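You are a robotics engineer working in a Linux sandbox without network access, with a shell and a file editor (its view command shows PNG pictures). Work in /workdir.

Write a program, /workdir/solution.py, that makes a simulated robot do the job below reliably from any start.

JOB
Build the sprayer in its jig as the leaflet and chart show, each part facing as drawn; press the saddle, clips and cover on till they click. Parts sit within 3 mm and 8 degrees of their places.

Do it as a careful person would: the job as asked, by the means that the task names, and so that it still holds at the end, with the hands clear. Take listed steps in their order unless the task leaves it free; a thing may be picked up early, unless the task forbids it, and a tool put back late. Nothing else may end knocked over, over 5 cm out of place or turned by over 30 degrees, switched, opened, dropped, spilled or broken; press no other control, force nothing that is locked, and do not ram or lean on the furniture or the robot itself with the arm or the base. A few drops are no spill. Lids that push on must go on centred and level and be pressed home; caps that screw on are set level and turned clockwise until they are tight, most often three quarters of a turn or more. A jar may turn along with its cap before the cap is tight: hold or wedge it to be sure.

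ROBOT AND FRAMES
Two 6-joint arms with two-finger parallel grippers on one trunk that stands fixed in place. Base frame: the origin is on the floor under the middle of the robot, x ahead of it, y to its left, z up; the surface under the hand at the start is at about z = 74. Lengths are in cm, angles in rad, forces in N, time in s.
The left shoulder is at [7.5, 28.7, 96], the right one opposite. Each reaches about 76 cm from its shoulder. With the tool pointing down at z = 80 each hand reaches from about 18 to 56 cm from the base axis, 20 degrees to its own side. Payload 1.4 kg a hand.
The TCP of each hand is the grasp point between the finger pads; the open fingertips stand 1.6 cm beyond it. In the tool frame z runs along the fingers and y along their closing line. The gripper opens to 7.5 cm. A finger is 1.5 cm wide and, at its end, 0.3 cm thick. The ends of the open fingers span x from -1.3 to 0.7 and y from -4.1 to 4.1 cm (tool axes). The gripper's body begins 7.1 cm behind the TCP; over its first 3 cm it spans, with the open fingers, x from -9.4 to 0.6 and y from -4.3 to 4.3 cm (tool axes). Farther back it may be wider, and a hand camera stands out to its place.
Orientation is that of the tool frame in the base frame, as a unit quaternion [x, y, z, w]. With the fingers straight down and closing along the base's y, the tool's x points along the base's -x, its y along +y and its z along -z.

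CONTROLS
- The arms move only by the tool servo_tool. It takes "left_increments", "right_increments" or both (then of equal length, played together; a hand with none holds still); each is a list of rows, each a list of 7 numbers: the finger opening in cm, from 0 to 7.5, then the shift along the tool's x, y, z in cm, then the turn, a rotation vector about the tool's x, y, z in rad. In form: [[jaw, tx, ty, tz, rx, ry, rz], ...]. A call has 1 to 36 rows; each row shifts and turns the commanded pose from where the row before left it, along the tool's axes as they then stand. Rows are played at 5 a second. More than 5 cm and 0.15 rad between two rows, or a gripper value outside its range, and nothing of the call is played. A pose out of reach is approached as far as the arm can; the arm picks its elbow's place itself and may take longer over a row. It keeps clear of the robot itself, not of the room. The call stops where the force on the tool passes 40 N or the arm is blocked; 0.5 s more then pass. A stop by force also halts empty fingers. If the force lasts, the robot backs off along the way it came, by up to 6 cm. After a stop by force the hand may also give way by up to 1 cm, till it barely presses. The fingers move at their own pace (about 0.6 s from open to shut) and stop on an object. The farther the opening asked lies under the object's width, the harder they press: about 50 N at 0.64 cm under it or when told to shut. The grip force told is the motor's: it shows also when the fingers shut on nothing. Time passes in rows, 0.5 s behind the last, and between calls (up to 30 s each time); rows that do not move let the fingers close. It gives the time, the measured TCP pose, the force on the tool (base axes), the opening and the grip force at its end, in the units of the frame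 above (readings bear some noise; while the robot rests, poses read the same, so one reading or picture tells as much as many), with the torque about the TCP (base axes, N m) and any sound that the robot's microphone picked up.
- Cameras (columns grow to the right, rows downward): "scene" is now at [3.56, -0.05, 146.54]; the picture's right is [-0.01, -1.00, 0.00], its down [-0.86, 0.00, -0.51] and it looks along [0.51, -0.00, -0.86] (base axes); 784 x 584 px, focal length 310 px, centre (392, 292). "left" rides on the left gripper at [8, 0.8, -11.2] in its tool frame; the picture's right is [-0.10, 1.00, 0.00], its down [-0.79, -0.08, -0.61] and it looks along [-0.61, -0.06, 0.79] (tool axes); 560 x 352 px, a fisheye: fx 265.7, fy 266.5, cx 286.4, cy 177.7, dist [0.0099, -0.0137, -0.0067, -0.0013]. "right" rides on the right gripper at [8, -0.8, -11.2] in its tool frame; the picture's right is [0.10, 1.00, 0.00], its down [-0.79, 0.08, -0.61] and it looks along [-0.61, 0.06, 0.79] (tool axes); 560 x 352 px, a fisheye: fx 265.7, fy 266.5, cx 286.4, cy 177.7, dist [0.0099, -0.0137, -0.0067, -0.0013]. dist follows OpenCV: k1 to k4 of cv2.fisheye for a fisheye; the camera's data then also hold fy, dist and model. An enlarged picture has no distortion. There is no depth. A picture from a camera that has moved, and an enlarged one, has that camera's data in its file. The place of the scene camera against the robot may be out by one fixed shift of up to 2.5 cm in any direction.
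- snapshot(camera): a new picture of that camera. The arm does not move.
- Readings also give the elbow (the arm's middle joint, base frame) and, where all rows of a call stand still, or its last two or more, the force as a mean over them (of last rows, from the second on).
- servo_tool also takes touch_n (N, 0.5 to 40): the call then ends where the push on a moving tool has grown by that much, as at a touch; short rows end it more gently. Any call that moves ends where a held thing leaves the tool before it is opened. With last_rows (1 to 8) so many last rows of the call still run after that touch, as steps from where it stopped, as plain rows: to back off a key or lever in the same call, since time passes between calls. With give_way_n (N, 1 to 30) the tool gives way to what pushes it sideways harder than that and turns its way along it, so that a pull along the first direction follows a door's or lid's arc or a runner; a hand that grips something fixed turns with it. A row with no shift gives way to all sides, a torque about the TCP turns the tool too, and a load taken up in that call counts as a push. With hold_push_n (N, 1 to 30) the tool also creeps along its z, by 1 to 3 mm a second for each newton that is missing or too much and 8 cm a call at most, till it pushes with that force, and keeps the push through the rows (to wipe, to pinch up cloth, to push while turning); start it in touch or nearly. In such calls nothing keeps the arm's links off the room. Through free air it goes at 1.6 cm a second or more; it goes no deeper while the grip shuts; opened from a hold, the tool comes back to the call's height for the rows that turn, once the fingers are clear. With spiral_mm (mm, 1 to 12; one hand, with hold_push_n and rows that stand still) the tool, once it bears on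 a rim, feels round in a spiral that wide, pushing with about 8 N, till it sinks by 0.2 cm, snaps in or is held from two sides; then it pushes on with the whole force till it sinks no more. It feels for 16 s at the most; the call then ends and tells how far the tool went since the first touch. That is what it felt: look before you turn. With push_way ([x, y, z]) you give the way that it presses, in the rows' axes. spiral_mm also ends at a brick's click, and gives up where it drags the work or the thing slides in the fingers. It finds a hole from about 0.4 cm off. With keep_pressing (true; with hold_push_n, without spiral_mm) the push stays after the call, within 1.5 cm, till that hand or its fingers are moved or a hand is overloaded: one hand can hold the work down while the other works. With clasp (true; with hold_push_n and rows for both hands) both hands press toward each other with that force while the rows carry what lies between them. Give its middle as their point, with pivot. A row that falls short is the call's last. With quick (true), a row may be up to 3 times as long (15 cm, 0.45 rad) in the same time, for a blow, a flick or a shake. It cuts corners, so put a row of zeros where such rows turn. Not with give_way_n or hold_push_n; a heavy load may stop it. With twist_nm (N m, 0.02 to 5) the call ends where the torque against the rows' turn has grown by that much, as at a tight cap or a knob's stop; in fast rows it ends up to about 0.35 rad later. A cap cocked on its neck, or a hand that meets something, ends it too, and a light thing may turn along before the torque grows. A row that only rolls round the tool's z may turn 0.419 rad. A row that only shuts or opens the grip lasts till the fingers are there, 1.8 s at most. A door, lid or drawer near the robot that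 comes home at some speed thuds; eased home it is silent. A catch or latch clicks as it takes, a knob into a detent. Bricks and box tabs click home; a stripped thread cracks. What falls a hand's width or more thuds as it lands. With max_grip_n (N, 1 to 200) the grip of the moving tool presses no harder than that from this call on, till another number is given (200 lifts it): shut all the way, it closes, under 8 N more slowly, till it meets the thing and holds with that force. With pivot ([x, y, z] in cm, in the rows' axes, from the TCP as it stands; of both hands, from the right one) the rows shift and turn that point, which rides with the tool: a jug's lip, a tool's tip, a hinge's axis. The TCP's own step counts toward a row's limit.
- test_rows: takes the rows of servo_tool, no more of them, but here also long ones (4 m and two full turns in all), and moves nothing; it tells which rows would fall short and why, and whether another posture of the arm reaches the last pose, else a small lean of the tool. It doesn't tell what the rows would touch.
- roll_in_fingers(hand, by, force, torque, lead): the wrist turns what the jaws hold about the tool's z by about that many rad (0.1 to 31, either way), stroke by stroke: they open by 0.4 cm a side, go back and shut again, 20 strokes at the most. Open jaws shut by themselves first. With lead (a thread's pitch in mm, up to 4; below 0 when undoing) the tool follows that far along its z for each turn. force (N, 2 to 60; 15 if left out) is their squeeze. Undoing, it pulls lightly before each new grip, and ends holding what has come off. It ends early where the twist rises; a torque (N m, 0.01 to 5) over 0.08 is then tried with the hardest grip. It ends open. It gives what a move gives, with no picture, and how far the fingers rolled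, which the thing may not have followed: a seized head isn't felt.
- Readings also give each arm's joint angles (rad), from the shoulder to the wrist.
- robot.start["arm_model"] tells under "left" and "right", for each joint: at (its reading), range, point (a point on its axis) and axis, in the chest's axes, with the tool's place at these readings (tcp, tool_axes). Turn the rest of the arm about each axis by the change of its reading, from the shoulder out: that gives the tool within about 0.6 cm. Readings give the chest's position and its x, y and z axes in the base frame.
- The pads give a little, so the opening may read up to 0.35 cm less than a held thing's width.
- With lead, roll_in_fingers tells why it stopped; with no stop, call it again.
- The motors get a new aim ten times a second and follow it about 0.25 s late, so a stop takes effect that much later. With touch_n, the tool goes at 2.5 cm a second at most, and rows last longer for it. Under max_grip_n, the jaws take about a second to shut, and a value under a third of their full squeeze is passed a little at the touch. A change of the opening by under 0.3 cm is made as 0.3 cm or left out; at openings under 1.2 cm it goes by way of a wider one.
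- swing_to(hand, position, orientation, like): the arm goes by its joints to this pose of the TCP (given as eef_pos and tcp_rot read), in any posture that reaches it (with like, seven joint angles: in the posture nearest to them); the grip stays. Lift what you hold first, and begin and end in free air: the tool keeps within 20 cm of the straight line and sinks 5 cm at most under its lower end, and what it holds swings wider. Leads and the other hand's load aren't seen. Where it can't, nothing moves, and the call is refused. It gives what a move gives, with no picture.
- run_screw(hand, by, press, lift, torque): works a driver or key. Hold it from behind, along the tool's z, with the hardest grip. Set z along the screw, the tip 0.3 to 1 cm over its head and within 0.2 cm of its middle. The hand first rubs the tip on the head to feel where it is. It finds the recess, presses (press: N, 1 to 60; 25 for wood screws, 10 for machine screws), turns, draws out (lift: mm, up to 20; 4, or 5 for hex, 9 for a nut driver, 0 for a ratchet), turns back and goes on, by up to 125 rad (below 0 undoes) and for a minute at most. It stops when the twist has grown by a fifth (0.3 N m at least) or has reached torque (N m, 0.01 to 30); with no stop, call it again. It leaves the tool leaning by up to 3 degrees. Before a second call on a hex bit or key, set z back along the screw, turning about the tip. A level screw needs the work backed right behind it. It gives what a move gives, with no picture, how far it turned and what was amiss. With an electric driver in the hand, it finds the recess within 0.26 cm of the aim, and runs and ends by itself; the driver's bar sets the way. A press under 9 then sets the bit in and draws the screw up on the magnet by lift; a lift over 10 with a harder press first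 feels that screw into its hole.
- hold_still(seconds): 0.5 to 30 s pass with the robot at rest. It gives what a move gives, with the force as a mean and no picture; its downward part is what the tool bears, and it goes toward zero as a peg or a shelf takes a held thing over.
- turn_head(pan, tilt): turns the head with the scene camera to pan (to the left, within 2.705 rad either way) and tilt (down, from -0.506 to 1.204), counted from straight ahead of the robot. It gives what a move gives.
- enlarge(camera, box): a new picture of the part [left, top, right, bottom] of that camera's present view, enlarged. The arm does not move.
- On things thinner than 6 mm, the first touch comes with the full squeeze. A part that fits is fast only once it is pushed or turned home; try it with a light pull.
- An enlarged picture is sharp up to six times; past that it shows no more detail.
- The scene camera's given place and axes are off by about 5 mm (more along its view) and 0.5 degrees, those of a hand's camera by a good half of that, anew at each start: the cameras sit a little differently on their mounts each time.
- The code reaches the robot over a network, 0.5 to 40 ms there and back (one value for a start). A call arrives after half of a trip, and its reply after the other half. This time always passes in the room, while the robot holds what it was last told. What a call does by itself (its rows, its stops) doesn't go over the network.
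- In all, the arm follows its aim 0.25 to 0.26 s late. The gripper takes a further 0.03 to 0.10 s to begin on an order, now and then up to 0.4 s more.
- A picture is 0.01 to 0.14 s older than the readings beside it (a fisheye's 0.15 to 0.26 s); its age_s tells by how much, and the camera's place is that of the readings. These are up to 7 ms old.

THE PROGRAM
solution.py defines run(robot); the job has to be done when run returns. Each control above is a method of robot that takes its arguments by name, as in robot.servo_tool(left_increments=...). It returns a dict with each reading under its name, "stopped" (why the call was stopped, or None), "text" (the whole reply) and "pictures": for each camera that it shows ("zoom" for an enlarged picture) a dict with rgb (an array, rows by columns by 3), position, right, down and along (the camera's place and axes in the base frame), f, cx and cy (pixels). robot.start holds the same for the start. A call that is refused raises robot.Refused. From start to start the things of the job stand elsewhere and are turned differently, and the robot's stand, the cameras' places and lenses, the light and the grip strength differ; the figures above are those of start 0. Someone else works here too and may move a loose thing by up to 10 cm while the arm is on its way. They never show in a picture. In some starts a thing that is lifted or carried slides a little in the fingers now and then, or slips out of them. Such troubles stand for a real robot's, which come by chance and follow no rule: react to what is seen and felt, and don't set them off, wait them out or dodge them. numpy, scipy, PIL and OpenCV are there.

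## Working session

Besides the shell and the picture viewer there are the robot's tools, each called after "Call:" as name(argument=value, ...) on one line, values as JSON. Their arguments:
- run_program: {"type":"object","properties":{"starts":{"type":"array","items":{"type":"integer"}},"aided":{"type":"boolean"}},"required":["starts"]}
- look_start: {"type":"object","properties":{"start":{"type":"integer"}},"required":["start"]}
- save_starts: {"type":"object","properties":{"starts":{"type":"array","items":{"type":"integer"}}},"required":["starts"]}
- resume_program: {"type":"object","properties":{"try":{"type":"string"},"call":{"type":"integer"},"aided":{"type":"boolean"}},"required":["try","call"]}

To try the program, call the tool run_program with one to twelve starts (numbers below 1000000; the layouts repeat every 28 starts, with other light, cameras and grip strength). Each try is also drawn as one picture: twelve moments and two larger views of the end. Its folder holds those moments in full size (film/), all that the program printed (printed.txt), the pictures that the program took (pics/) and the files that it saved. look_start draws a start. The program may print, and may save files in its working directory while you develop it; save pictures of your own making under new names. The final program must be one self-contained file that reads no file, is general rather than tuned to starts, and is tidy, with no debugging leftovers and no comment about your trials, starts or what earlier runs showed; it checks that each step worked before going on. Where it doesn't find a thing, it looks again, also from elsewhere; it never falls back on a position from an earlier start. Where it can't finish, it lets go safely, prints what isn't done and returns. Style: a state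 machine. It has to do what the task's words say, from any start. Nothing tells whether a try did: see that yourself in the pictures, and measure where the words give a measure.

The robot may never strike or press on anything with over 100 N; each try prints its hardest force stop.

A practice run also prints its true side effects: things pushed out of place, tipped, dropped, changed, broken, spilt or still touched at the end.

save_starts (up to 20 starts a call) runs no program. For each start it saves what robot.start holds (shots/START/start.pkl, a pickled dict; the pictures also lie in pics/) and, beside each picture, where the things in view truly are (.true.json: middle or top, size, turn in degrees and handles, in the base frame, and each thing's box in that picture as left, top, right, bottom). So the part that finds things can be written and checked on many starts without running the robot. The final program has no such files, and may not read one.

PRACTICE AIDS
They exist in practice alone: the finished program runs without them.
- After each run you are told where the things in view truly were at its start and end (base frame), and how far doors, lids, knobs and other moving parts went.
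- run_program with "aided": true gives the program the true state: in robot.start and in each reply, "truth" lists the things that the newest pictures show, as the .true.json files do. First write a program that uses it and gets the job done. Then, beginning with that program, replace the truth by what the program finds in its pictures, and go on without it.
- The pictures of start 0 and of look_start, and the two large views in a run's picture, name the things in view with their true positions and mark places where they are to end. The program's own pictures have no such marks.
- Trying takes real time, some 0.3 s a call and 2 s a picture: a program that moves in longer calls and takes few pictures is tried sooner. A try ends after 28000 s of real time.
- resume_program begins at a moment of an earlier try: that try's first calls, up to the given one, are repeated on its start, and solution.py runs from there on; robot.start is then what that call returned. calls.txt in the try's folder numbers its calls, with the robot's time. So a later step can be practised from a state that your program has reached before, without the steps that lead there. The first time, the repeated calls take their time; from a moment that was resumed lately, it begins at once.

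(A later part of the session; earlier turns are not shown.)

```bash
cd /workdir; cat src/j_job.py
```

```text
# ---------------------------------------------------------------- the job

GRIP_FORCE, ARCH_FORCE, PINCH_FORCE, PRESS_FORCE = 30, 12, 6, 26
STEP = 0.45


def backed_off(tool, by, up=0.0):
    return shifted(tool, up * EZ - by * tool[:3, 2])


def grip_depth(part, grip):
    """How far the tool has to back off till its fingers are clear of the part."""
    points = apply(inv(grip), skin_points(part.solid))
    near = (np.abs(points[:, 1]) < 4.5) & (points[:, 0] < 1.0) & (points[:, 0] > finger_at(points[:, 2], 1) - 0.4)
    return TIP + 0.5 - points[near, 2].min(initial=0.0)


class Job:
    """The state machine. Each state is a method that returns the next state."""

    def __init__(self, robot):
        self.robot, self.bench = robot, Bench()
        self.arms = {side: Arm(robot, name) for name, side in SIDES.items()}
        self.arm, self.ready, self.holding, self.ending = self.arms[1], False, False, False
        self.part, self.before = None, ()
        self.move = self.grip = self.first_grip = self.released_at = None
        self.tries, self.doubts = Counter(), []

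    def run(self, state):
        while state is not None:
            checkpoint(self, state)  #dev
            try:
                state = state()
            except (Stopped, self.robot.Refused, ValueError):
                note_stop(self)  #dev
                self.ending |= not self.allowed('recover', 8)
                state = self.recover if not self.ending or self.allowed('end', 4) else None
        missing = [part.name for part in self.bench.parts if not part.built]
        if missing:
            print('Not done: ' + ', '.join(missing))
        if self.doubts:
            print('Not surely in place: ' + ', '.join(dict.fromkeys(self.doubts)))
        if not missing and not self.doubts:
            print('The sprayer is built.')

    def allowed(self, what, times):
        """Counts a try at something for the present part, and tells whether it is still within its number."""
        self.tries[self.part and self.part.name, what] += 1
        return self.tries[self.part and self.part.name, what] <= times

    def go(self, side, tool):
        """Takes an empty hand to a pose, with the other one out of its way."""
        relief = self.bench.relief()
        self.arm = self.arms[-side]
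        self.arm.park(relief)
        self.arm = self.arms[side]
        self.arm.travel(tool, relief)

    def clear_hands(self):
        relief = self.bench.relief()
        for self.arm in (self.arm, self.arms[-self.arm.side]):
            self.arm.park(relief)

    # ------------------------------------------------------------ finding things

    def overview(self):
        """A sharp picture of the whole table, with both hands out of the way."""
        self.clear_hands()
        wide = self.robot.snapshot(camera='scene')['pictures']['scene']
        size = np.array(wide['rgb'].shape[1::-1])
        corners = [[size / 2 + np.array([(i, j), (i + 1, j + 1)]) * size * wide['f'] / 1760 for i in range(-2, 2)]
                   for j in (-1, 0)]
        tiles = [[self.robot.enlarge(camera='scene', box=box.ravel().tolist())['pictures']['zoom'] for box in row]
                 for row in corners]
        view = View.of(dict(tiles[0][0], rgb=np.vstack([np.hstack([tile['rgb'] for tile in row]) for row in tiles])))
        view.T = View.of(wide).T
        return view

    def set_up(self):
        """Finds the jig, measures both arms against it, and finds the parts."""
        bench = self.bench
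        for pan, tilt in ((0, 1.0), (0, 0.92), (0.2, 1.06), (-0.2, 1.06)):
            self.robot.turn_head(pan=pan, tilt=tilt)
            if bench.find_jig(self.overview()):
                break
        else:
            return self.finish
        calibration = Calibration(self.arms, bench)
        for arm in self.arms.values():
            arm.jaw, found = 4.0, 0
            for T in calibration.viewpoints(arm):
                if found < 7:
                    self.go(arm.side, T)
                    found += calibration.observe(arm)
            note('cal', arm.name, found, len(calibration.finger_views))  #dev
            if found < 3:
                return self.set_up if self.allowed('set up', 1) else self.finish
        note('calibration', calibration.unknowns[:12], calibration.unknowns[12:], (calibration.misfits(calibration.unknowns) ** 2).sum(1).round())  #dev
        self.ready = True
        return self.survey

    def survey(self):
        """Finds where all loose things lie now."""
        view = self.overview()
        self.bench.survey(view)
        note_bench(self, view)  #dev
        return self.choose

    def choose(self):
        """Takes up the leaflet's next part; before the shell, those that have to be moved early."""
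        bench = self.bench
        todo = [part for part in bench.parts if not part.built]
        if not todo or self.ending:
            return self.finish
        self.part, self.before = todo[0], ()
        if self.part is bench.shell:
            for i, part in enumerate(todo[1:-1], 1):
                if not part.stays and (part.T is None or must_move_early(part, bench, todo[:i])):
                    self.part, self.before = part, todo[:i]
                    break
        if self.part.T is None:
            return self.search
        return self.check if bench.in_shell(self.part) and not self.part.measured else self.plan

    def search(self):
        """Looks over the table for a part; where that fails, at its seat, and from above with a hand's camera."""
        part, bench = self.part, self.bench
        if not self.allowed('search', 8):
            return self.finish
        self.survey()
        if part.T is None and self.released_at is not None and self.allowed('search seat', 1):
            part.T = bench.seat(part)
            return self.check
        places = [bench.jig[:3, 3] + (x, y, 0) for y in (0, 18, -18, 36, -36) for x in (8, -6, -20)]
        for place in [part.last_seen] * (part.last_seen is not None) + places:
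            if part.T is not None or part.kind.large:
                break
            place = np.r_[place[:2], TABLE_Z + 2]
            found = plan_view(place, bench.relief(), 27, ARMS)
            if found:
                self.arms[found[0]].jaw = WIDE_OPEN
                self.go(*found)
                bench.find_small(self.arm.look(place, 16, []), [part])
                note('scan', place, part.T is not None)  #dev
        part.stays |= part.T is None
        return self.choose if part.T is not None or self.allowed('miss', 2) else self.finish

    def sighted(self, T, anew=True):
        """Where the hand's camera sees the loose part that should be at T; None if it isn't near.

        Anew, and where the view allows it, every way in which the part might lie there is considered.
        """
        part, arm, bench = self.part, self.arm, self.bench
        kind, others = part.kind, bench.backdrop([part])
        if kind.large:
            view = arm.look(blend(arm.T, T, 0.5)[:3, 3], 13, others)
        else:
            view = arm.look(T[:3, 3], 2 * kind.reach + 1.5, others)
        if part.measured:
            return T if self.anchor(view, T, anew) else None
        if anew and not kind.large and not kind.thin and view.T[2, 2] < -0.4:
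            quality, seen = sight(kind, view, T[:3, 3], bench.ground(), 0.15, T)
        else:
            doubt, turns = 0.6 if anew else 0.2, (0.01, 0.01, 0.04) if kind.large else (0.02, 0.02, 0.04 if kind.thin else 0.1)
            info = spread((doubt, doubt, doubt / 2.5), turns)
            if kind.thin and kind.levelled(T)[1] > 0.05:
                info = spread((doubt, doubt, doubt / 2.5), 0.03 + 0.15 * np.eye(3)[1 - kind.flat_axis], T)
            fits = [fit_pose(part.solid, T @ flip, [view], info, 0.35, search=1.6 * doubt)
                    for flip in FLIPS[:4 if anew and kind.thin else 1]]
            fit = fits[np.argmax([bias * fit.count * (fit.score - 0.35) for bias, fit in zip((1.3, 1.1, 1, 1), fits)])]
            quality, seen = fit.score - 0.2, fit.T
        note_fit(self, 'sight', view, part, T, seen, quality)  #dev
        return kind.nearest_twin(seen, T) if quality > 0.18 else None

    def anchor(self, view, T, first):
        """Corrects the arm's bias by where a view shows the shell, or the jig; the part in work is at T."""
        bench, arm = self.bench, self.arm
        marks = [(SHELL.solid, bench.shell.T)] * bench.shell.built + [(JIG, bench.jig)]
        others, views = view.others, [view]
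        if first and not self.part.kind.large:
            views.insert(0, arm.look(blend(T, marks[0][1], 0.3)[:3, 3], 13, others[:-1]))
        best = (0.0, None)
        for (solid, base), doubt in itertools.product(marks, (0.35, 1.3)) if first else [(marks[0], 0.12)]:
            if best[0] < 0.5:
                for each in views:
                    each.others = [thing for thing in others if thing[0] is not solid] + [(self.part.solid, T)]
                fit = fit_pose(solid, base, views, spread(doubt, doubt / 30), 0.25, arm.T[:3, 3], 1.5 * doubt)
                note_fit(self, 'base', views[0], None, base, fit.T, fit.score, solid, count=fit.count)  #dev
                if fit.score > best[0] + 0.07:
                    best = fit.score, base @ inv(fit.T)
        view.others = others
        if best[0] > 0.37:
            arm.correct(best[1], view)
        return best[0] > 0.37

    # ------------------------------------------------------------ picking a part up

    def plan(self):
        part, bench = self.part, self.bench
        if not self.allowed('plan', 14):
            return self.finish
        source, self.move = plan_pick(part, bench, self.before)
        note_move(self, source)  #dev
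        if self.move is None:
            if self.before and not self.allowed('no early plan', 1):
                part.stays = True
                return self.choose
            if part.measured and part.kind.apart(part.T, bench.seat(part))[0] < 0.5:
                self.doubts.append(part.name)
                return self.accept
            part.lose()
            return self.search if self.allowed('no plan', 2) else self.finish
        part.T, self.grip = source, self.move.grip
        return self.approach

    def opening(self, tool):
        """The widest opening for which there is room round the part."""
        relief, least = self.bench.relief(), self.move.width + 2 * PICK_SPARE
        extras = [more for more in (0.25, 0.5) if relief.sunk(apply(tool, finger_cloud(least, more + 0.25)), 0.2) < 0]
        return min(WIDE_OPEN, least + 2 * max(extras, default=0))

    def approach(self):
        """Brings the open fingers round the part, sighting it twice on the way."""
        part, depth = self.part, grip_depth(self.part, self.grip)
        arm = self.arms[self.move.side]
        arm.jaw = self.opening(part.T @ self.grip)
        self.go(arm.side, backed_off(part.T @ self.grip, depth + 2.5, 1.0))
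        for last in (False, True):
            seen = self.sighted(part.T, not last)
            if seen is None:
                part.failures.append((arm.side, self.grip))
                self.bench.ghosts.append((part.kind, part.T[:3, 3]))
                part.lose()
                return self.search
            shift, angle = part.kind.apart(seen, part.T)
            part.T = seen
            if shift > 1.0 or angle > 0.2:
                return self.plan
            arm.reach(backed_off(seen @ self.grip, depth), 0.1 if last else 0.3, 0.35)
        arm.reach(part.T @ self.grip, 0.08, 0.1)
        miss = (arm.T - part.T @ self.grip)[:3, 3]
        note('reach', miss, arm.force, 'open', arm.jaw - self.move.width)  #dev
        if 0.15 < miss[2] < 0.55 and norm(miss[:2]) > 0.15:
            arm.relax()
            part.T = shifted(part.T, miss[2] * EZ)
            arm.reach(shifted(part.T @ self.grip, 0.1 * EZ), 0.08, 0.15)
            miss = (arm.T - part.T @ self.grip)[:3, 3]
            note('reach again', miss, arm.force)  #dev
        return self.grasp if norm(miss) < 0.45 else self.let_go

    def gripping(self):
        least = 0 if self.move.rough else self.move.width - (0.5 if self.part.kind.snaps else 0.33)
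        return max(least, 0.015) < self.arm.gap < self.move.width + 0.1

    def grasp(self):
        part, arm = self.part, self.arm
        planned = inv(self.grip)
        off = twist_between(planned, inv(arm.T) @ part.T, np.zeros(3))
        self.grip = self.first_grip = inv(moved(planned, off * (1, 0, 1, 0, 1, 0), np.zeros(3)))
        arm.set_jaw(0, ARCH_FORCE if part.kind in (CLIP, SADDLE) else GRIP_FORCE)
        note('gap', arm.gap, self.move.width, 'F', arm.force)  #dev
        if not self.gripping():
            return self.let_go
        self.holding, part.measured = True, False
        arm.line(shifted(arm.T, 2.5 * EZ))
        if self.measure_grip(self.look_at_load(), 0.6, not part.kind.thin) or self.move.rough:
            askew = part.kind.apart(inv(self.grip), planned)[1] > 0.2
            return self.lay_aside if askew and self.move.stop == 'seat' and not part.kind.large else self.carry
        arm.line(shifted(arm.T, -2.2 * EZ))
        return self.let_go

    def let_go(self):
        """Gives up a grip; the part is then sighted anew."""
        arm, tool = self.arm, self.arm.T
        self.holding = False
        self.part.failures.append((arm.side, self.move.grip))
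        arm.relax()
        arm.set_jaw(max(arm.gap, self.move.width) + 2 * PICK_SPARE)
        arm.line(backed_off(tool, grip_depth(self.part, self.grip) + 1.5, 1.0))
        return self.relocate

    def relocate(self):
        part = self.part
        part.measured = False
        if not self.bench.in_shell(part):
            seen = self.sighted(part.T)
            if seen is None:
                part.lose()
            part.T = seen
        return self.survey if part is self.bench.shell and self.tries[part.name, 'caught'] else self.choose

    def held(self):
        return self.arm.T @ inv(self.grip)

    def look_at_load(self):
        part, arm = self.part, self.arm
        middle = blend(arm.T, self.held(), 0.5 if part.kind.large else 1)[:3, 3]
        return arm.look(middle, 13 if part.kind.large else max(4.5, part.kind.reach + 1.5), self.bench.backdrop([part]))

    def measure_grip(self, view, search, may_turn=False):
        """Measures how the part lies in the fingers, where it may have slid, and tells whether it is seen there."""
        part, arm, T = self.part, self.arm, self.held()
        tcp, square, pitch = arm.T[:3, 3], *((0.03, 0.1) if part.kind.large else (0.01, 0.015))
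        info = spread(0.3, 0.2) if self.move.rough else spread((0.12, 0.03, 0.12), (square, pitch, square), arm.T)
        fit = fit_pose(part.solid, T, [view], info, 0.3, tcp, search, arm.T @ inv(self.first_grip))
        if fit.score < (0.45 if may_turn else 0.3):
            info = spread((0.4, 0.03, 0.4), (square, 0.15 if may_turn else pitch, square), arm.T)
< truncated 3 characters >         angles = (0, -0.25, 0.25, -0.5, 0.5) if may_turn else (0,)
            starts = [moved(T, np.r_[0, 0, 0, angle * arm.T[:3, 1]], tcp) for angle in angles]
            slid = max((fit_pose(part.solid, start, [view], info, 0.35, tcp, 1.2) for start in starts), key=lambda fit: fit.score)
            if slid.score > max(0.45, fit.score + 0.17) and slid.count > 0.7 * fit.count:
                note('SLID', fit.score, slid.score)  #dev
                fit, self.first_grip = slid, inv(slid.T) @ arm.T
        note_fit(self, 'held', view, part, T, fit.T, fit.score, count=fit.count)  #dev
        if fit.score > 0.3:
            self.grip = inv(fit.T) @ arm.T
        return fit.score > 0.16

    # ------------------------------------------------------------ putting it in

    def rise(self):
        """How far above its seat the part is to be let go, so that the fingers, as they hold it, stay clear."""
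        if self.move.stop != 'seat':
            return 0.0
        seat = self.part.kind.nearest_twin(self.bench.seat(self.part), self.move.target)
        fingers = apply(seat @ self.grip, finger_cloud(self.move.width, 0.1))
        planned = (self.move.target - seat)[2, 3]
        return float(np.clip(self.bench.relief([self.part]).sunk(fingers) + 0.1, 0, planned + 0.6))

    def mouth(self):
        """How far above its place the part begins to enter it."""
        return self.part.kind.entry if self.move.stop in ('seat', 'slot') else 0.0

    def tool_for(self, offset):
        """The tool's pose that has the held part at its place, or so far from it."""
        held = self.held()
        place = self.bench.seat(self.part) if self.move.stop == 'seat' else self.move.target
        return self.part.kind.nearest_twin(shifted(place, offset), held) @ self.grip

    def carry(self):
        part, arm, move = self.part, self.arm, self.move
        goal = shifted(move.target, (self.mouth() + 1.3) * EZ) @ self.grip
        if move.stop == 'table':
            goal = shifted(move.target, 1.5 * EZ) @ move.grip
        elif not reachable(arm.side, move.target @ self.grip @ LEANS[:len(LEANS) * 3 // 4]).any():
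            return self.lay_aside
        arm.travel(goal, self.bench.relief([part]), apply(inv(self.grip), skin_points(part.solid)[::3]))
        return self.put_down if move.stop == 'table' else self.align

    def lay_aside(self):
        """Plans to put the held part down, so that it can be taken better."""
        part, arm = self.part, self.arm
        part.failures.append((arm.side, self.move.grip))
        arm.line(shifted(arm.T, 3 * EZ))
        in_hand, move = plan_put_down(part, self.bench, arm.side, self.grip)
        if move is None or not self.allowed('lay aside', 4):
            move = self.move._replace(target=part.T, grip=self.grip, stop='slot' if part.kind.thin else 'table')
        else:
            self.grip = self.first_grip = inv(in_hand)
        self.move = move
        note_move(self, self.held())  #dev
        return self.carry

    def align(self):
        """Brings the part just over the mouth of its place."""
        part, arm, anchored = self.part, self.arm, False
        for looks in range(4):
            view = self.look_at_load()
            if not self.measure_grip(view, 0.3) and not looks and self.allowed('unseen', 1):
                return self.lay_aside
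            anchored |= self.anchor(view, self.held(), not anchored)
            goal = arm.attainable(self.tool_for((0.35 + max(self.mouth(), self.rise())) * EZ))
            error = twist_between(arm.T, goal, self.held()[:3, 3])
            note('align', error[:3], error[3:] / DEG)  #dev
            arm.settle(goal, 0.05, 0.3)
            if norm(error[:2]) < 0.15 and abs(error[2]) < 0.5 and norm(error[3:]) * part.kind.reach < 0.25:
                break
        return self.insert

    def lower(self, aside, rise):
        """Lowers the part in short steps, steering it on the way, and tells how far above its place it stays."""
        arm = self.arm
        goal, caught, stalls = self.tool_for(aside + rise * EZ), self.mouth() - 0.65 - rise, 0
        left = (arm.T - goal)[2, 3]
        while left > 0.07 and stalls < 2:
            step = STEP if left > caught else left
            arm.line(shifted(goal, max(left - step, -0.1) * EZ), 0.5)
            if (arm.T - goal)[2, 3] > max(caught, 0.07):
                arm.steer(goal, 0.09)
            stalls += left - (arm.T - goal)[2, 3] < 0.3 * min(step, left)
            left = (arm.T - goal)[2, 3]
            note('  step', (arm.T - goal)[:3, 3], arm.force)  #dev
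        for _ in range(2):
            if (arm.T - goal)[2, 3] > 0.1 and arm.force[2] < 4:
                arm.push(-1.5 * EZ, arm.T[:3, 3])
                note('  push', (arm.T - goal)[:3, 3], arm.force)  #dev
        view = self.look_at_load()
        self.measure_grip(view, 0.3)
        self.anchor(view, self.held(), False)
        note('inserted rise', rise, (arm.T - self.tool_for(np.zeros(3)))[:3, 3])  #dev
        return (arm.T - self.tool_for(np.zeros(3)))[2, 3]

    def insert(self):
        """Puts the part in; where it catches, it is tried a little aside, mostly along the camera's sight."""
        arm, kind, rise = self.arm, self.part.kind, self.rise()
        ahead = unit((self.held() - arm.camera())[:3, 3] * (1, 1, 0))
        deep_enough = max(rise + 0.27, 0.45 * kind.snaps, 0 if kind.large else self.mouth() - 0.65, 0.6 * (not self.mouth()))
        for along, across in ((0, 0), (0.22, 0), (-0.22, 0), (0, 0.16), (0, -0.16), (0.45, 0), (-0.45, 0)):
            aside = along * ahead + across * np.cross(EZ, ahead)
            if along or across:
                arm.relax()
                arm.line(shifted(arm.T, 0.4 * EZ), 0.6)
                arm.settle(self.tool_for(aside + (0.35 + max(self.mouth(), rise)) * EZ), 0.05, 0.3)
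            if self.lower(aside, rise) < deep_enough:
                return self.release
        arm.relax()
        return self.lay_aside if self.allowed('caught', 2) else self.release

    def put_down(self):
        """Sets the part on a level spot."""
        part, arm, target = self.part, self.arm, self.move.target
        self.measure_grip(self.look_at_load(), 0.3)
        tool = target @ self.move.grip
        T = part.kind.nearest_twin(tool @ inv(self.grip), target)
        level = part.kind.levelled(T)[0] if part.kind.levelled(target)[1] < 0.05 else T
        floor = apply(target, part.solid.corners)[:, 2].min()
        goal = part.kind.lying(level[:3, :3], (*level[:2, 3], floor)) @ inv(T) @ tool
        goal = goal if reachable(arm.side, goal) else tool
        arm.reach(shifted(goal, 0.5 * EZ), 0.3, 0.3)
        arm.line(shifted(goal, -0.2 * EZ), 0.5)
        note('down', twist_between(arm.T, goal, goal[:3, 3]), arm.force)  #dev
        return self.release

    def release(self):
        """Opens the fingers as far as there is room, and backs off along them."""
        part, arm, width = self.part, self.arm, self.move.width
        part.T, tool, relief = self.held(), arm.T, self.bench.relief([part])
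        spares = [spare for spare in (0.3, PICK_SPARE) if relief.sunk(apply(tool, finger_cloud(width, spare + 0.15))) < 0]
        arm.relax()
        self.holding, self.released_at = False, tool if self.move.stop == 'seat' else None
        arm.set_jaw(width + 2 * max(spares, default=RELEASE_SPARE))
        note('released', arm.gap, (arm.T - tool)[:3, 3])  #dev
        depth = grip_depth(part, self.grip)
        arm.line(backed_off(tool, depth), 0.8)
        arm.line(backed_off(tool, depth + 1.5, 1.0))
        note_truth(self)  #dev
        return self.check if self.move.stop == 'seat' else self.relocate

    # ------------------------------------------------------------ checking, mending and pressing

    def look_at_part(self):
        """A view of the part in work, made true by the shell or the jig; none if they aren't seen."""
        part, arm = self.part, self.arm
        view = arm.look(blend(arm.T, part.T, 0.7 if part.kind.large else 1)[:3, 3],
                        14 if part.kind.large else max(4.5, part.kind.reach + 2), self.bench.backdrop([part]))
        return [view] if self.anchor(view, part.T, True) else []

    def fit_in_shell(self, views):
        """The pose of the part in work that fits these views best; if it isn't at its seat, it may be turned."""
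        part = self.part
        seat = part.kind.nearest_twin(self.bench.seat(part), part.T)
        starts = [(part.T, 0.6)] + [(seat, 0)] * (part.kind.apart(part.T, seat)[0] < 3)
        fits = [fit_pose(part.solid, T, views, spread(0.3, 0.12), 0.3, search=search) for T, search in starts]
        if max(fit.score for fit in fits) < 0.55 and not part.kind.large:
            T = starts[-1][0]
            fits += [fit_pose(part.solid, moved(T, np.r_[0, 0, 0.2, angle * axis], T[:3, 3]), views, spread(0.5, 0.2), 0.45, search=0.7)
                     for axis in T[:3, :3].T for angle in (-0.6, -0.3, 0.3, 0.6)]
        return max(fits, key=lambda fit: fit.score)

    def check(self):
        """Measures from two or three sides how the part lies in its seat."""
        part, bench, kind = self.part, self.bench, self.part.kind
        if not self.allowed('check', 14):
            return self.finish
        near_hand = norm((self.arm.T - part.T)[:3, 3]) < (16 if kind.large else 9)
        views, fit = self.look_at_part() if near_hand else [], None
        for looks in range(3):
            rays = [unit(part.T[:3, 3] - view.T[:3, 3]) for view in views]
            facing = part.T[:3, kind.flat_axis] * kind.thin
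            found = plan_view(part.middle(), bench.relief(), 27 if kind.large else 19, (self.arm.side, -self.arm.side), rays, facing)
            if found:
                self.arms[found[0]].jaw = 6.0
                self.go(*found)
                views = self.look_at_part() + views
            if len(views) < 2:
                continue
            fit = self.fit_in_shell(views)
            shift, angle = kind.apart(fit.T, bench.seat(part))
            for k, view in enumerate(views): note_fit(self, 'placed%d' % k, view, part, kind.nearest_twin(bench.seat(part), fit.T), fit.T, fit.score, count=fit.count, quiet=k)  #dev
            note('CHECK', part.name, shift, angle / DEG)  #dev
            leeway = 1.6 if part.clicked else 1.0 if len(views) < 3 else 1.3
            if fit.score > 0.42 and shift < 0.2 * leeway and angle < (5.5 + 3 * (kind is JET)) * DEG * leeway ** 0.7:
                part.T = fit.T
                return self.press if kind.snaps and not part.clicked and self.allowed('press', 3) else self.accept
            if len(views) > 2 or fit.score > 0.5 and kind.snaps and not part.clicked:
                break
        if fit is None or fit.score < 0.35:
            part.lose()
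            return self.search
        part.T, part.measured = fit.T, True
        return self.mend

    def mend(self):
        """Chooses how to set right a part that doesn't sit well: by a pinch, a press, or a new grip."""
        part, seat = self.part, self.bench.seat(self.part)
        aside, angle = norm((part.T - seat)[:2, 3]), part.kind.apart(part.T, seat)[1]
        if part.clicked and not part.kind.large:
            self.doubts.append(part.name)
            return self.accept
        if aside < 0.45 and angle < 30 * DEG:
            turned = abs(rotvec(part.kind.nearest_twin(part.T, seat) @ inv(seat))[2]) > 0.5 * angle
            if part.kind is JET and self.released_at is not None and turned and self.allowed('pinch', 2):
                return self.pinch
            if angle < 20 * DEG and self.allowed('press', 3):
                return self.press
        return self.plan

    def pinch(self):
        """Squares the part by shutting the fingers lightly where they let go of it."""
        part, tool, arm = self.part, self.released_at, self.arms[self.move.side]
        depth, arm.jaw = grip_depth(part, self.grip), self.move.width + 2 * PICK_SPARE
        self.go(arm.side, backed_off(tool, depth + 1.5, 1.0))
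        self.look_at_part()
        arm.reach(backed_off(tool, depth), 0.2, 0.3)
        arm.reach(tool, 0.08, 0.15)
        arm.set_jaw(0, PINCH_FORCE)
        note('pinch', arm.gap)  #dev
        return self.release

    def press(self):
        """Presses the part down with the fingertips: one that snaps till it clicks, any other lightly."""
        part, bench, kind = self.part, self.bench, self.part.kind
        T = kind.nearest_twin(part.T, bench.seat(part))
        for spot in kind.press_at:
            point = apply(T, spot)
            found = plan_press(point, bench.relief(), T[:3, kind.flat_axis] * (kind in (CLIP, SADDLE)))
            if not found:
                continue
            side, tool = found
            arm = self.arms[side]
            arm.jaw = PRESS_GAP
            self.go(side, shifted(tool, 2 * EZ))
            note('press', arm.name, _desc(side, tool))  #dev
            self.look_at_part()
            arm.reach(shifted(tool, 0.5 * EZ), 0.06, 0.2)
            arm.line(shifted(tool, -0.1 * EZ), 0.5)
            note('touch', (arm.T - tool)[:3, 3], arm.force)  #dev
            clicked = arm.press(point, PRESS_FORCE + 2 * self.tries[part.name, 'press'] if kind.snaps else 4)
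            arm.line(shifted(tool, 2 * EZ))
            note_truth(self)  #dev
            if clicked:
                part.clicked = True
                break
        self.arm.set_jaw(4.0)
        return self.check

    def accept(self):
        part, bench = self.part, self.bench
        part.T, part.built = part.T if part is bench.shell else bench.seat(part), True
        if part.kind.snaps and not part.clicked:
            self.doubts.append(part.name)
        self.released_at = None
        note_truth(self, True)  #dev
        return self.choose

    # ------------------------------------------------------------ troubles and the end

    def recover(self):
        """After a move that was stopped: lifts the hand, and goes on with its load or looks for the part."""
        part, arm, bench = self.part, self.arm, self.bench
        arm.resume()
        if self.holding and self.gripping():
            arm.line(shifted(arm.T, 1.5 * EZ))
            return self.carry if self.allowed('carry on', 1) and not self.ending else self.lay_aside
        if self.holding:
            T, self.holding = self.held(), False
            part.T = shifted(T, bench.relief([part]).sunk(apply(T, part.solid.corners)) * EZ)
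        arm.line(backed_off(arm.T, 2.0, 2.0))
        if not self.ready:
            return self.finish if self.ending else self.set_up
        if part is not None and part.T is not None and not part.built:
            part.measured = False
            if not bench.in_shell(part):
                part.lose()
        return self.choose

    def finish(self):
        self.clear_hands()


def run(robot):
    robot = Recorder(robot)  #dev
    if resumed(robot): return  #dev
    job = Job(robot)
    job.run(job.set_up)
```

```bash
cd /workdir; sed -n 1,250p src/e_models.py | cut -c1-170; grep -n "PAINTS" src/b_solid.py
```

```text
# ---------------------------------------------------------------- shapes of the things
# Frame of the sprayer: x from the handle to the barrel, y from the jet to the motor,
# z up from the shell's rim. Each part's own frame has these axes when it is seated.

TABLE_Z = 74.0
PLATE = 1.0
SHELL_IN_JIG = (0.02, 0.04, 2.95)
BARREL = 6.0
HANDLE_POSTS = [(2.0, 8.3), (2.0, 0.9), (-8.14, 8.31), (-8.14, 1.3)]
BARREL_POSTS = [(8.15, 10.0), (3.85, 10.0), (7.965, 1.2), (8.05, -9.8), (3.94, -9.8)]


def rounded(x, y, radius, grow=0.0):
    """Outline of a rectangle with round corners, grown on every side."""
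    corners = [(x[1] - radius, y[1] - radius), (x[0] + radius, y[1] - radius),
               (x[0] + radius, y[0] + radius), (x[1] - radius, y[0] + radius)]
    angles = (np.arange(4)[:, None] + np.arange(5) / 4) * np.pi / 2
    return (np.array(corners)[:, None] + (radius + grow) * np.stack([np.cos(angles), np.sin(angles)], -1)
            ).reshape(-1, 2)


def handle_outline(grow=0.0, back=2.99):
    return rounded((-9.25, back), (0.19, 9.31), 1.36, grow)


def window_outline(grow=0.0):
    return rounded((-7.23, 1.29), (1.70, 5.70), 0.89, grow)


def loft(loops, paint, sharp=True):
    """A closed band whose cross sections run through the loops, given as (outline, level)."""
    sections = np.stack([ring(outline, 2, level) for outline, level in loops], 1)
    return [Piece(a, b, paint, sharp=sharp) for a, b in zip(sections, np.roll(sections, -1, 0))]


def chamfered(axis, face, way, thick, span, floor, top, chamfer, paint):
    """A wall that faces against way along the axis, with a lead-in at its top."""
    profile = [(face, floor), (face + way * thick, floor), (face + way * thick, top),
               (face + way * chamfer, top), (face, top - chamfer)]
    return prism(profile, 1 - axis, *span, paint)


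def guides(axis, middle, half, thick, span, floor, top):
    return [chamfered(axis, middle + way * half, way, thick, span, floor, top, 0.15, 'grey') for way in (-1, 1)]


def cradle(axis, place, half, bed, ribs, floor, top=-0.05):
    """Ribs across the axis and two end stops round a part with these half sizes."""
    thin = half[axis] < 0.5
    pieces = guides(1 - axis, place[1 - axis], half[1 - axis], 0.21,
                    about(place[axis], min(0.6, half[axis] + 0.21)), floor, -0.4)
    for rib in ribs:
        spans = [about(place[axis], half[axis]), about(rib, 0.205)]
        pieces += guides(axis, place[axis], half[axis], 0.21 if thin else 0.3, spans[1], floor, top)
        pieces.append(box(spans[axis], spans[1 - axis], (floor, bed), 'grey'))
    return pieces


def ledges(axis, place, reach, bed, floor, top):
    """The two pockets that take the legs of a clip whose width lies along the axis."""
    pieces = []
    for way in (-1, 1):
        spans = [about(place[axis], 0.657), sorted(place[1 - axis] + way * np.array(reach))]
        pieces += guides(axis, place[axis], 0.657, 0.25, spans[1], floor, top)
        pieces.append(box(spans[axis], spans[1 - axis], (floor, bed), 'grey'))
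    return pieces


SEATS = {'water pump': (BARREL, 2.053, 0.14), 'pump motor': (BARREL, 6.706, 0.04),
         'inlet valve': (BARREL, -5.994, 0.29), 'inline filter': (BARREL, -2.294, 0.045),
         'brass jet': (BARREL, -9.551, 0.047), 'lamp board': (BARREL, -7.947, 0.05),
         'trigger switch': (2.143, 4.003, 0.27), 'battery cell': (-3.276, 7.509, 0.25),
         'charging board': (-8.09, 4.702, 0.0), 'control board': (-3.022, 0.768, 0.0),
         'far cell clip': (-1.77, 7.509, 0.6), 'near cell clip': (-4.778, 7.509, 0.6),
         'motor saddle': (BARREL, 6.706, 0.64), 'vented cover': (0, 0, 0)}


def shell_solid():
    deep, floor = -2.3, -1.64
    pieces = [rod(1.42, 0, 2.13, 2.89, 'grey', (-6.02, 0.05), bevel=0.1),
              prism(circle(0.3, (-6.02, 0.05), 8), 0, 1.6, 2.13, 'grey', sharp=False)]
    for way in (-1, 1):
        end = [(3.25, 0), (8.75, 0), (8.5, -1.2), (7.2, -2.2), (4.8, -2.2), (3.5, -1.2)]
        pieces += [box(sorted(BARREL + way * np.array([2.75, 3.05])), (-11.1, 11.1), (-0.5, 0), 'grey'),
                   box(sorted(BARREL + way * np.array([3.05, 3.25])), (-0.24, 9.38), (-0.5, 0), 'grey'),
                   prism(end, 1, *sorted((way * 10.7, way * 11.1)), 'grey')]
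    for a in np.arange(8) * np.pi / 8:
        section = [(BARREL + r * math.cos(t), -0.45 - (r - 1.0) * math.sin(t))
                   for r, t in ((2.75, a), (3.05, a), (3.05, a + np.pi / 8), (2.75, a + np.pi / 8))]
        pieces.append(prism(section, 1, -11.1, 11.1, 'grey', sharp=False))
    for outer, inner, low in ((handle_outline(), handle_outline(-0.31), floor),
                              (window_outline(0.31), window_outline(), -1.95)):
        pieces += loft([(outer, low), (outer, 0), (inner, 0), (inner, low)], 'grey')
    pieces += loft([(handle_outline(-0.2), -1.95), (handle_outline(), floor), (window_outline(0.1), floor),
                    (window_outline(0.1), -1.95)], 'grey', sharp=False)
    for outside, inside, way in ((0.19, 0.5, 1), (9.31, 9.0, -1)):
        pieces += [box((1.4, 2.9), sorted((outside, inside)), (floor, 0), 'grey'),
                   prism([(2.9, inside), (1.9, inside), (2.9, inside + way)], 2, floor, 0, 'grey', sharp=False)]
    for posts, top in ((BARREL_POSTS, 1.165), (HANDLE_POSTS, 1.05)):
        pieces += [rod(0.265, 2, -1.5, top, 'grey', at, sides=12) for at in posts]
    pieces += cradle(0, SEATS['pump motor'], (1.387, 2.136), -1.31, (8.307, 5.104), deep)
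    pieces += cradle(0, SEATS['water pump'], (1.336, 1.784), -1.16, (3.252, 1.851), deep)
    pieces += cradle(0, SEATS['inline filter'], (0.935, 1.63), -0.855, (-1.196, -3.39), deep)
    pieces += cradle(0, SEATS['inlet valve'], (0.937, 1.136), -0.76, (-5.243, -6.746), deep)
    pieces += cradle(0, SEATS['brass jet'], (0.835, 0.836), -0.753, (-9.149,), deep)
    pieces += cradle(1, SEATS['lamp board'], (1.738, 0.113), -1.55, (4.546, 7.454), deep)
    pieces += cradle(1, SEATS['battery cell'], (3.294, 0.938), -0.653, (-0.368, -6.184), floor, top=0.26)
    pieces += cradle(0, SEATS['trigger switch'], (0.354, 1.435), -0.75, (5.0, 3.0), floor)
    pieces += cradle(1, SEATS['control board'], (3.548, 0.113), -1.3, (0.187, -6.231), floor)
    pieces += cradle(0, SEATS['charging board'], (0.113, 2.04), -1.3, (6.41, 3.0), floor)
    for name in ('far cell clip', 'near cell clip'):
        pieces += ledges(0, SEATS[name], (0.956, 1.416), -0.25, floor, 0.15)
    return Solid(pieces + ledges(1, SEATS['motor saddle'], (1.416, 1.877), -0.36, deep, 0.05))


def cover_solid():
    pieces = []
    for radius, top, span in ((3.05, 2.53, (-11.1, 11.1)), (3.25, 2.75, (-0.24, 9.38))):
        dome = [(BARREL + radius * math.cos(a), 0.7 + (top - 0.7) * math.sin(a)) for a in np.linspace(0, np.pi, 17)]
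        pieces.append(prism([(BARREL + radius, 0)] + dome + [(BARREL - radius, 0)], 1, *span, 'white'))
    edge = [(0, 0)] + [(0.26 * (1 - math.cos(a)), 1.68 + 0.26 * math.sin(a)) for a in np.linspace(0, np.pi / 2, 4)]
    pieces += loft([(handle_outline(-inset, 4.5), z) for inset, z in edge]
                   + [(window_outline(inset), z) for inset, z in edge[::-1]], 'white')
    return Solid(pieces + [rod(0.32, 2, 1.93, 1.944, 'any', at, sides=12) for at in HANDLE_POSTS])


# The jig's blocks: the axis they face along, their inner face, the way outward, and their span.
BLOCKS = [(1, 9.426, 1, (-5.01, -1.5)), (1, 0.156, -1, (-5.01, -1.5)), (0, -9.293, -1, (3.03, 6.55)),
          (0, 9.348, 1, (5.04, 8.05)), (0, 9.237, 1, (-10.28, -8.05)), (0, 2.823, -1, (-10.28, -8.05))]
BLOCK_THICKNESS, BLOCK_HEIGHT = 1.25, 2.82


def jig_solid():
    pads = [((-8.84, -7.63), (1.02, 8.57), 1.0), ((4.83, 7.25), (8.05, 9.06), 0.38),
            ((4.83, 7.25), (0.51, 2.53), 0.28), ((4.83, 7.25), (-9.57, -8.56), 0.38)]
    return Solid([box((-11.25, 11.25), (-13.1, 13.1), (-PLATE, 0), 'grey', bevel=0.1)]
                 + [chamfered(axis, face, way, BLOCK_THICKNESS, span, 0, BLOCK_HEIGHT, 0.4, 'blue')
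                    for axis, face, way, span in BLOCKS]
                 + [box(x, y, (0, height), 'blue') for x, y, height in pads])


def kitting_board(rails, slots):
    """A board with pairs of rails, as (axis, place, half gap, half length, height), and slots."""
    for axis, place, reach in slots:
        for way in (-1, 1):
            rails = rails + [(axis, np.add(place, way * reach * np.eye(2)[1 - axis]), 0.11, 0.25, 1.1)]
    pieces = [box((-5.5, 5.5), (-12.5, 12.5), (-0.8, 0), 'grey', bevel=0.08)]
    for axis, place, gap, length, height in rails:
        for way in (-1, 1):
            spans = [sorted(place[axis] + way * np.array([gap, gap + 0.25])), about(place[1 - axis], length)]
            pieces.append(box(spans[axis], spans[1 - axis], (0, height), 'grey'))
    return Solid(pieces)


def arch(axis, outer, inner, half_height, paint):
    """A clip or saddle whose legs stand apart along the axis and thicken toward the feet."""
    bar, top = half_height - 0.25, inner + 0.25
    legs = [[(way * top, bar), (way * outer, -half_height), (way * (inner + 0.12), -half_height),
             (way * inner, 0.2 - half_height), (way * inner, bar)] for way in (-1, 1)]
    return ([prism(rectangle((-top, top), (bar, half_height)), 1 - axis, -0.595, 0.595, paint, 0.05)]
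            + [prism(leg, 1 - axis, -0.595, 0.595, paint) for leg in legs])


def banded(radius, axis, levels, paints):
    return [rod(radius, axis, lo, hi, paint, bevel=0.06 * (lo == levels[0] or hi == levels[-1]))
            for lo, hi, paint in zip(levels, levels[1:], paints)]


Pad = namedtuple('Pad', 'axis span patches')


def pad(axis, half_width, *patches):
    """Two opposite faces that the fingers may hold, with their patches in the other two coordinates."""
    return Pad(axis, (-half_width, half_width), patches)


class Kind:
    """What is known of a sort of part: its shape, where to hold it, its symmetry and how it can lie."""

    def __init__(self, pieces, paint, pads, entry, round_axis=None, two_way=False, snaps=False,
                 weight_at=(0, 0, 0), press_at=(), solid_pieces=0):
        self.solid = pieces if isinstance(pieces, Solid) else Solid(pieces)
        self.paint, self.pads, self.entry = PAINT[paint], pads, entry
        self.round_axis, self.snaps = round_axis, snaps
        self.weight_at = np.array(weight_at, float)
        self.press_at = press_at or [(0, 0, self.solid.hi[2])]
        self.reach = np.linalg.norm(self.solid.corners, axis=1).max()
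        self.large, self.thin = bool(self.reach > 8), bool(min(self.solid.hi - self.solid.lo) < 0.55)
        self.flat_axis = np.argmin(self.solid.hi - self.solid.lo)
        self.body = Solid(pieces[:solid_pieces]) if solid_pieces else self.solid
        rolls = np.eye(3)[None] if round_axis is None else spin(round_axis, np.arange(24) * np.pi / 12)
        self.twins = pose(np.concatenate([rolls, rolls @ rz(np.pi)]) if two_way else rolls)
        downs = []
        for down in (-EZ,) if self.large else (-EZ, EZ, -EX, EX, -EY, EY):
            if not any((self.twins[:, :3, :3] @ down @ other > 0.99).any() for other in downs):
                downs.append(down)
        self.lies = [aligning(down, -EZ) for down in downs]

    def lying(self, rot, at=(0, 0, 0)):
        """The pose with this turn in which the part's lowest corner is as high as the point."""
        return pose(rot, at - EZ * (self.solid.corners @ rot[2]).min())

    @functools.cache
    def ways_to_lie(self):
        """All poses on a level surface that look different, in steps of 15 degrees."""
        poses = []
        for lie, yaw in itertools.product(self.lies, np.arange(24) * np.pi / 12):
            T = self.lying(rz(yaw) @ lie)
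            looks = (T @ self.twins)[:, :3, :3]
            if all((looks * other[:3, :3]).sum((1, 2)).max() < 2.99 for other in poses):
                poses.append(T)
        return poses

    def nearest_twin(self, T, other):
        """The pose that looks like T and is turned least from the other."""
        twins = T @ self.twins
        T = twins[(twins[:, :3, :3] * other[:3, :3]).sum((1, 2)).argmax()]
        if self.round_axis is None:
            return T
        axis = self.round_axis
        return pose(aligning(other[:3, axis], T[:3, axis]) @ other[:3, :3], T[:3, 3])

    def apart(self, T, other):
        """Distance and angle between two poses of the part."""
        T = self.nearest_twin(T, other)
        return norm(T[:3, 3] - other[:3, 3]), norm(rotvec(T @ inv(other)))

    def levelled(self, T):
        """The nearest pose in which the part lies on a face, and the angle to it."""
        if self.round_axis is None:
            ups = np.vstack([T[:3, :3].T, -T[:3, :3].T])
        else:
            axis = T[:3, self.round_axis]
            ups = unit([axis, -axis, EZ - axis * axis[2]])
        up = ups[ups[:, 2].argmax()]
        return pose(aligning(up, EZ) @ T[:3, :3], T[:3, 3]), angle_between(up, EZ)


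def square(u, v):
    return (-u, u), (-v, v)


def arch_pads(axis, outer, inner, half_height):
    top = inner + 0.25
    legs = [(sorted((way * inner, way * (top + outer) / 2)), (-half_height, half_height)) for way in (-1, 1)]
    return [pad(axis, outer, ((-0.6, 0.6), (-half_height, half_height - 0.2))),
            pad(1 - axis, 0.6, ((-top, top), (half_height - 0.25, half_height)), *legs)]


def handle_pads(z):
3:PAINTS = ['any', 'grey', 'silver', 'white', 'cream', 'black', 'red', 'orange', 'brass', 'yellow',
5:PAINT = {name: i for i, name in enumerate(PAINTS)}
```

```bash
cd /workdir; sed -n 250,366p src/e_models.py | cut -c1-170; sed -n 1,8p src/b_solid.py; cat dev/d_jet.py
```

```text
def handle_pads(z):
    return [Pad(1, (0.19, 1.70), [((-6.3, 0.4), z)]), Pad(1, (5.70, 9.31), [((-6.3, 0.4), z)]),
            Pad(0, (-9.25, -7.23), [((2.6, 4.8), z)])]


PUMP = Kind([box((-1.29, 1.29), (-0.78, 1.75), (-1.3, 1.3), 'black', bevel=0.15),
             box((-1.29, 1.29), (-1.75, -0.78), (-1.3, 1.3), 'cream', bevel=0.15),
             rod(0.3, 1, -2.29, -1.75, 'cream', (0, -0.11), bevel=0.04, sides=16),
             box((-0.19, 0.19), (0.465, 1.465), (1.3, 1.305), 'white'),
             prism([(-0.64, 0.465), (0.64, 0.465), (0, -0.4)], 2, 1.3, 1.305, 'white')],
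            'black', [pad(1, 1.75, square(1.15, 1.15)), pad(0, 1.3, square(1.6, 1.15)),
                      pad(2, 1.3, square(1.15, 1.6))], entry=1.11)
MOTOR = Kind(banded(1.35, 1, (-2.1, 1.46, 2.1), ('silver', 'red'))
             + [rod(0.35, 1, -2.77, -2.1, 'brass', bevel=0.04, sides=16)],
             'red', [pad(0, 1.35, square(2.0, 0)), pad(1, 2.1, square(1.2, 0.5), square(0.5, 1.2), square(0.9, 0.9))],
             entry=0.91, round_axis=1)
VALVE = Kind([box((-0.9, 0.9), (-1.1, 1.1), (-1.05, 1.05), 'green', bevel=0.13),
              rod(0.35, 0, -2.42, -0.9, 'green', (0, -0.05), bevel=0.05, sides=16)],
             'green', [pad(1, 1.1, square(0.8, 0.95)), pad(0, 0.9, square(1.0, 0.95)), pad(2, 1.05, square(0.8, 1.0))],
             entry=0.71)
FILTER = Kind(banded(0.9, 1, (-1.6, -1.41, -1.11, 1.11, 1.41, 1.6), ('orange', 'white') * 2 + ('orange',)),
              'orange', [pad(0, 0.9, square(1.5, 0)), pad(1, 1.6, square(0.8, 0.3), square(0.3, 0.8), square(0.6, 0.6))],
              entry=0.45, round_axis=1, two_way=True)
JET = Kind([rod(0.8, 1, -0.8, 0.8, 'brass', bevel=0.09), prism(circle(0.7, sides=12), 1, -0.805, 0.805, 'any', sharp=False),
            Piece(ring(circle(0.5, sides=16), 1, -0.8), ring(circle(0.25, sides=16), 1, -1.1), 'black')],
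           'brass', [pad(0, 0.8, square(0.75, 0)), Pad(1, (-1.1, 0.8), [square(0.2, 0.2)])], entry=0.36, round_axis=1)
LAMP = Kind([box((-1.7, 1.7), (-0.08, 0.08), (-1.6, 1.6), 'navy')]
            + [box(about(0.8 * math.cos(a), 0.18), (-0.28, -0.08), about(1.09 * math.sin(a), 0.18), 'cream', bevel=0.02)
               for a in np.arange(6) * np.pi / 3],
            'navy', [pad(1, 0.08, square(1.7, 1.6)), pad(0, 1.7, square(0, 1.6))], entry=1.5, solid_pieces=1)
SWITCH = Kind([box((-0.31, 0.31), (-1.4, 1.4), (-1.02, 1.02), 'black', bevel=0.06),
               box((-0.21, 0.21), (-0.3, 0.3), (1.02, 1.28), 'red', bevel=0.05)],
              'black', [pad(0, 0.31, square(1.35, 1.0)), pad(1, 1.4, square(0.25, 1.0))], entry=0.71, two_way=True)
CELL = Kind(banded(0.9, 0, (-3.25, 2.0, 3.13, 3.25), ('purple', 'red', 'purple'))
            + [prism(circle(0.78, sides=12), 0, -3.255, 3.255, 'any', sharp=False)],
            'purple', [pad(1, 0.9, square(3.1, 0)), pad(0, 3.25, square(0.8, 0.3), square(0.3, 0.8), square(0.6, 0.6))],
            entry=0.3, round_axis=0)
CHARGER = Kind([box((-0.08, 0.08), (-2, 2), (-1.3, 1.3), 'red'),
                box((-0.39, -0.08), (-0.45, 0.45), (0.02, 0.77), 'silver', bevel=0.03),
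                box((-0.22, -0.08), (0.81, 1.2), (0.28, 0.74), 'black')],
               'red', [pad(0, 0.08, square(2.0, 1.3)), pad(1, 2.0, square(0, 1.3))], entry=1.25)
CONTROL = Kind([box((-3.5, 3.5), (-0.08, 0.08), (-1.3, 1.3), 'green'),
                box((0.61, 1.81), (0.08, 0.3), (-0.16, 0.86), 'black', bevel=0.02),
                box((-1.36, -0.67), (0.08, 0.34), (-0.12, 0.52), 'silver', bevel=0.03),
                box((-2.38, -1.88), (0.08, 0.355), (-0.15, 0.49), 'cream', bevel=0.02)],
               'green', [pad(1, 0.08, square(3.5, 1.3)), pad(0, 3.5, square(0, 1.3))], entry=1.25)
CLIP = Kind(arch(1, 1.36, 0.945, 0.84, 'teal'), 'teal', arch_pads(1, 1.36, 0.945, 0.84),
            entry=0.4, two_way=True, snaps=True, weight_at=(0, 0, 0.2))
SADDLE = Kind(arch(0, 1.81, 1.4, 1.01, 'yellow'), 'yellow', arch_pads(0, 1.81, 1.4, 1.01),
              entry=0.41, two_way=True, snaps=True, weight_at=(0, 0, 0.3))
SHELL = Kind(shell_solid(), 'grey', handle_pads((-1.6, 0)), entry=2.1, weight_at=(3.0, 1.7, -1.0))
COVER = Kind(cover_solid(), 'white', handle_pads((0, 1.68)), entry=1.17, snaps=True, weight_at=(3.0, 1.7, 1.3),
             press_at=[(2.0, 1.0, 1.94), (BARREL, -6.0, 2.53), (BARREL, 6.0, 2.75), (-8.2, 4.0, 1.94)])

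LEAFLET = [('lower shell', SHELL), ('water pump', PUMP), ('pump motor', MOTOR), ('inlet valve', VALVE),
           ('inline filter', FILTER), ('brass jet', JET), ('lamp board', LAMP), ('trigger switch', SWITCH),
           ('battery cell', CELL), ('charging board', CHARGER), ('control board', CONTROL),
           ('far cell clip', CLIP), ('near cell clip', CLIP), ('motor saddle', SADDLE), ('vented cover', COVER)]

TABLE = Solid([box((-100, 200), (-200, 200), (TABLE_Z - 4, TABLE_Z), 'table', sharp=False)])
JIG = jig_solid()
KITTING_BOARDS = {
    1: kitting_board([(0, (2.6, 8.05), 1.12, 1.45, 0.5), (0, (2.6, -8.5), 0.82, 1.1, 0.4),
                      (0, (-2.6, -3.0), 0.75, 0.56, 0.4)], [(1, (-2.6, 2.5), 1.45)]),
    -1: kitting_board([(1, (0, 9.8), 0.82, 2.3, 0.4), (0, (2.6, -8.5), 0.38, 1.0, 0.8)],
                      [(1, (0, 4.6), 3.2), (0, (2.6, -1.5), 1.7)])}
SLOTS = {LAMP: (1, (-2.6, 2.5, 1.6)), CONTROL: (-1, (0, 4.6, 1.3)), CHARGER: (-1, (2.6, -1.5, 1.3))}

# ---------------------------------------------------------------- shape of a hand, in the tool's frame

# Cross sections of a finger: z, back and front edge in x, inner and outer face from the jaw line.
FINGER = np.array([(1.58, -0.58, 0.56, 0.0, 0.23), (-1.2, -3.1, 0.58, 0.03, 0.68), (-3.6, -5.35, 0.6, 0.12, 1.62),
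                   (-4.5, -6.5, 0.6, 0.15, 2.0), (-5.3, -9.4, 0.6, 0.2, 2.3), (-7.1, -9.4, 0.6, 0.2, 2.5)])


def finger_at(z, column):
    return np.interp(z, FINGER[::-1, 0], FINGER[::-1, column])


def hand_solid(gap):
    pieces = []
    for way in (-1, 1):
        rings = [[(x, way * (gap / 2 + y), z) for x, y in rectangle((back, front), (inner, outer))]
                 for z, back, front, inner, outer in FINGER]
        pieces += [Piece(a, b, 'hand', bevel=0.06, sharp=a[0][2] > -2) for a, b in zip(rings, rings[1:])]
    return Solid(pieces + [box((-9.4, 0.7), (-4.6, 4.6), (-10, -6.7), 'hand', sharp=False)])


def camera_mount(side):
    right, along = unit([-0.098 * side, 0.995, 0]), unit([-0.609, -0.06 * side, 0.791])
    return pose(np.stack([right, np.cross(along, right), along], 1), (8, 0.8 * side, -11.18))


def finger_points():
    """Points over the front part of one finger: x, y from the jaw line, z, and y as a share of its thickness."""
    points = []
    for z in np.r_[np.arange(1.6, 0, -0.15), np.arange(0, -4.6, -0.35)]:
        back, front, outer = finger_at(z, 1) - 0.03, finger_at(z, 2) + 0.04, finger_at(z, 4) + 0.04
        across = np.linspace(back, front, 2 + int((front - back) / (0.15 if z > 1.5 else 0.45 if z > -1 else 0.9)))
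        points += [(x, outer, z, 1) for x in across]
        points += [(x, share * outer, z, share) for x in (across if z > 1.5 else (back, front))
                   for share in ((0, 0.25, 0.5, 0.75) if z > 1.5 else (0, 0.35, 0.7) if z > 0 else (0, 0.5))]
    return np.array(points)


def body_points(side):
    """Points round the gripper's body, the wrist and the camera."""
    palm = [(x, y, z) for x in np.linspace(-9.4, 0.6, 5) for y in np.linspace(-4.5, 4.5, 5) for z in (-7.0, -9.5)
            if z > -8 or abs(y) > 4 or x in (-9.4, 0.6)]
    heels = [(x, y, z) for x, z in ((-9.4, -5.3), (-7.5, -4.8)) for y in np.linspace(-3.5, 3.5, 5)]
    wrist = [(x, y, z) for z, radius in ((-13, 3.2), (-18, 5.0), (-23, 5.0)) for x, y in circle(radius, (-4.4, 0), 6)]
    cube = apply(camera_mount(side), list(itertools.product((-1.4, 1.4), (-1.4, 1.4), (-2.9, 0))))
    return np.vstack([palm, heels, wrist, cube, [(x, 0.4 * side, -12.5) for x in (2, 5)]])


FINGER_POINTS = finger_points()
BODY_POINTS = {side: body_points(side) for side in (1, -1)}
# ---------------------------------------------------------------- solids

PAINTS = ['any', 'grey', 'silver', 'white', 'cream', 'black', 'red', 'orange', 'brass', 'yellow',
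          'green', 'teal', 'blue', 'navy', 'purple', 'table', 'hand']
PAINT = {name: i for i, name in enumerate(PAINTS)}


class Piece:
from lib import *
import lib
D=[]
for d in sorted(_ for a in ('025','026','027','029') for _ in glob.glob('/workdir/runs/%s*'%a)):
    run=d.split('/')[-1]
    try: F=fits(run);L=calls(run)
    except Exception as e: continue
    o=offs(run);k=0;seen=set()
    for f in F:
        if f[2]!='brass jet' or f[1] not in('sight','held','placed0') or f[4] is None or (f[0],f[1]) in seen: continue
        seen.add((f[0],f[1]))
        tr=[x for x in L[f[0]-o][2].get('truth') or [] if x['name']=='brass jet']
        if not tr or norm(f[4][:3,3]-tr[0]['centre'])>4: continue
        if f[1]=='held' and sum(1 for x in D if x['run']==run and x['what']=='held')>=3: continue
        if f[1]=='placed0' and sum(1 for x in D if x['run']==run and x['what']=='placed0')>=3: continue
        v,_=view_of(run,f[0],f[1]);j=state(run,f[0]);p=j.bench.parts[5]
        T=f[4];yaw=math.atan2(T[1,1],T[0,1])/DEG-180;dy=(yaw-tr[0]['yaw']+180)%360-180
        if abs(dy)>90: T=T@pose(rz(np.pi))
        c=v.around(T[:3,3],4.2);c.blurred={}
        names={id(x.solid):n for n,x in vars(lib).items() if isinstance(x,Kind)}
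        oth=[(s,S) for s,S in j.bench.backdrop([p]) if norm(S[:3,3]-T[:3,3])<s.radius+6 or s is TABLE]
        ids={id(TABLE):'TABLE',id(JIG):'JIG',id(KITTING_BOARDS[1]):'KITTING_BOARDS[1]',id(KITTING_BOARDS[-1]):'KITTING_BOARDS[-1]',**{i:n+'.solid' for i,n in names.items()}}
        oth=[(ids.get(id(s)),S) for s,S in oth];oth=[x for x in oth if x[0]]
        D.append(dict(run=run,n=f[0],what=f[1],T=T,wrong=abs(dy)>90,dy=dy,q=f[5],raw=c.raw,cam=(c.T,c.f,c.centre,c.gain),oth=oth,hand=(f[10],f[9])))
    lib._C.clear()
pickle.dump(D,open('/tmp/jet.pkl','wb'))
for w in('sight','held','placed0'):
    X=[x for x in D if x['what']==w];print(w,len(X),'wrong',[(x['run'][-9:],x['n']) for x in X if x['wrong']],'q',np.percentile([x['q'] for x in X],[0,10,50,90]))
```

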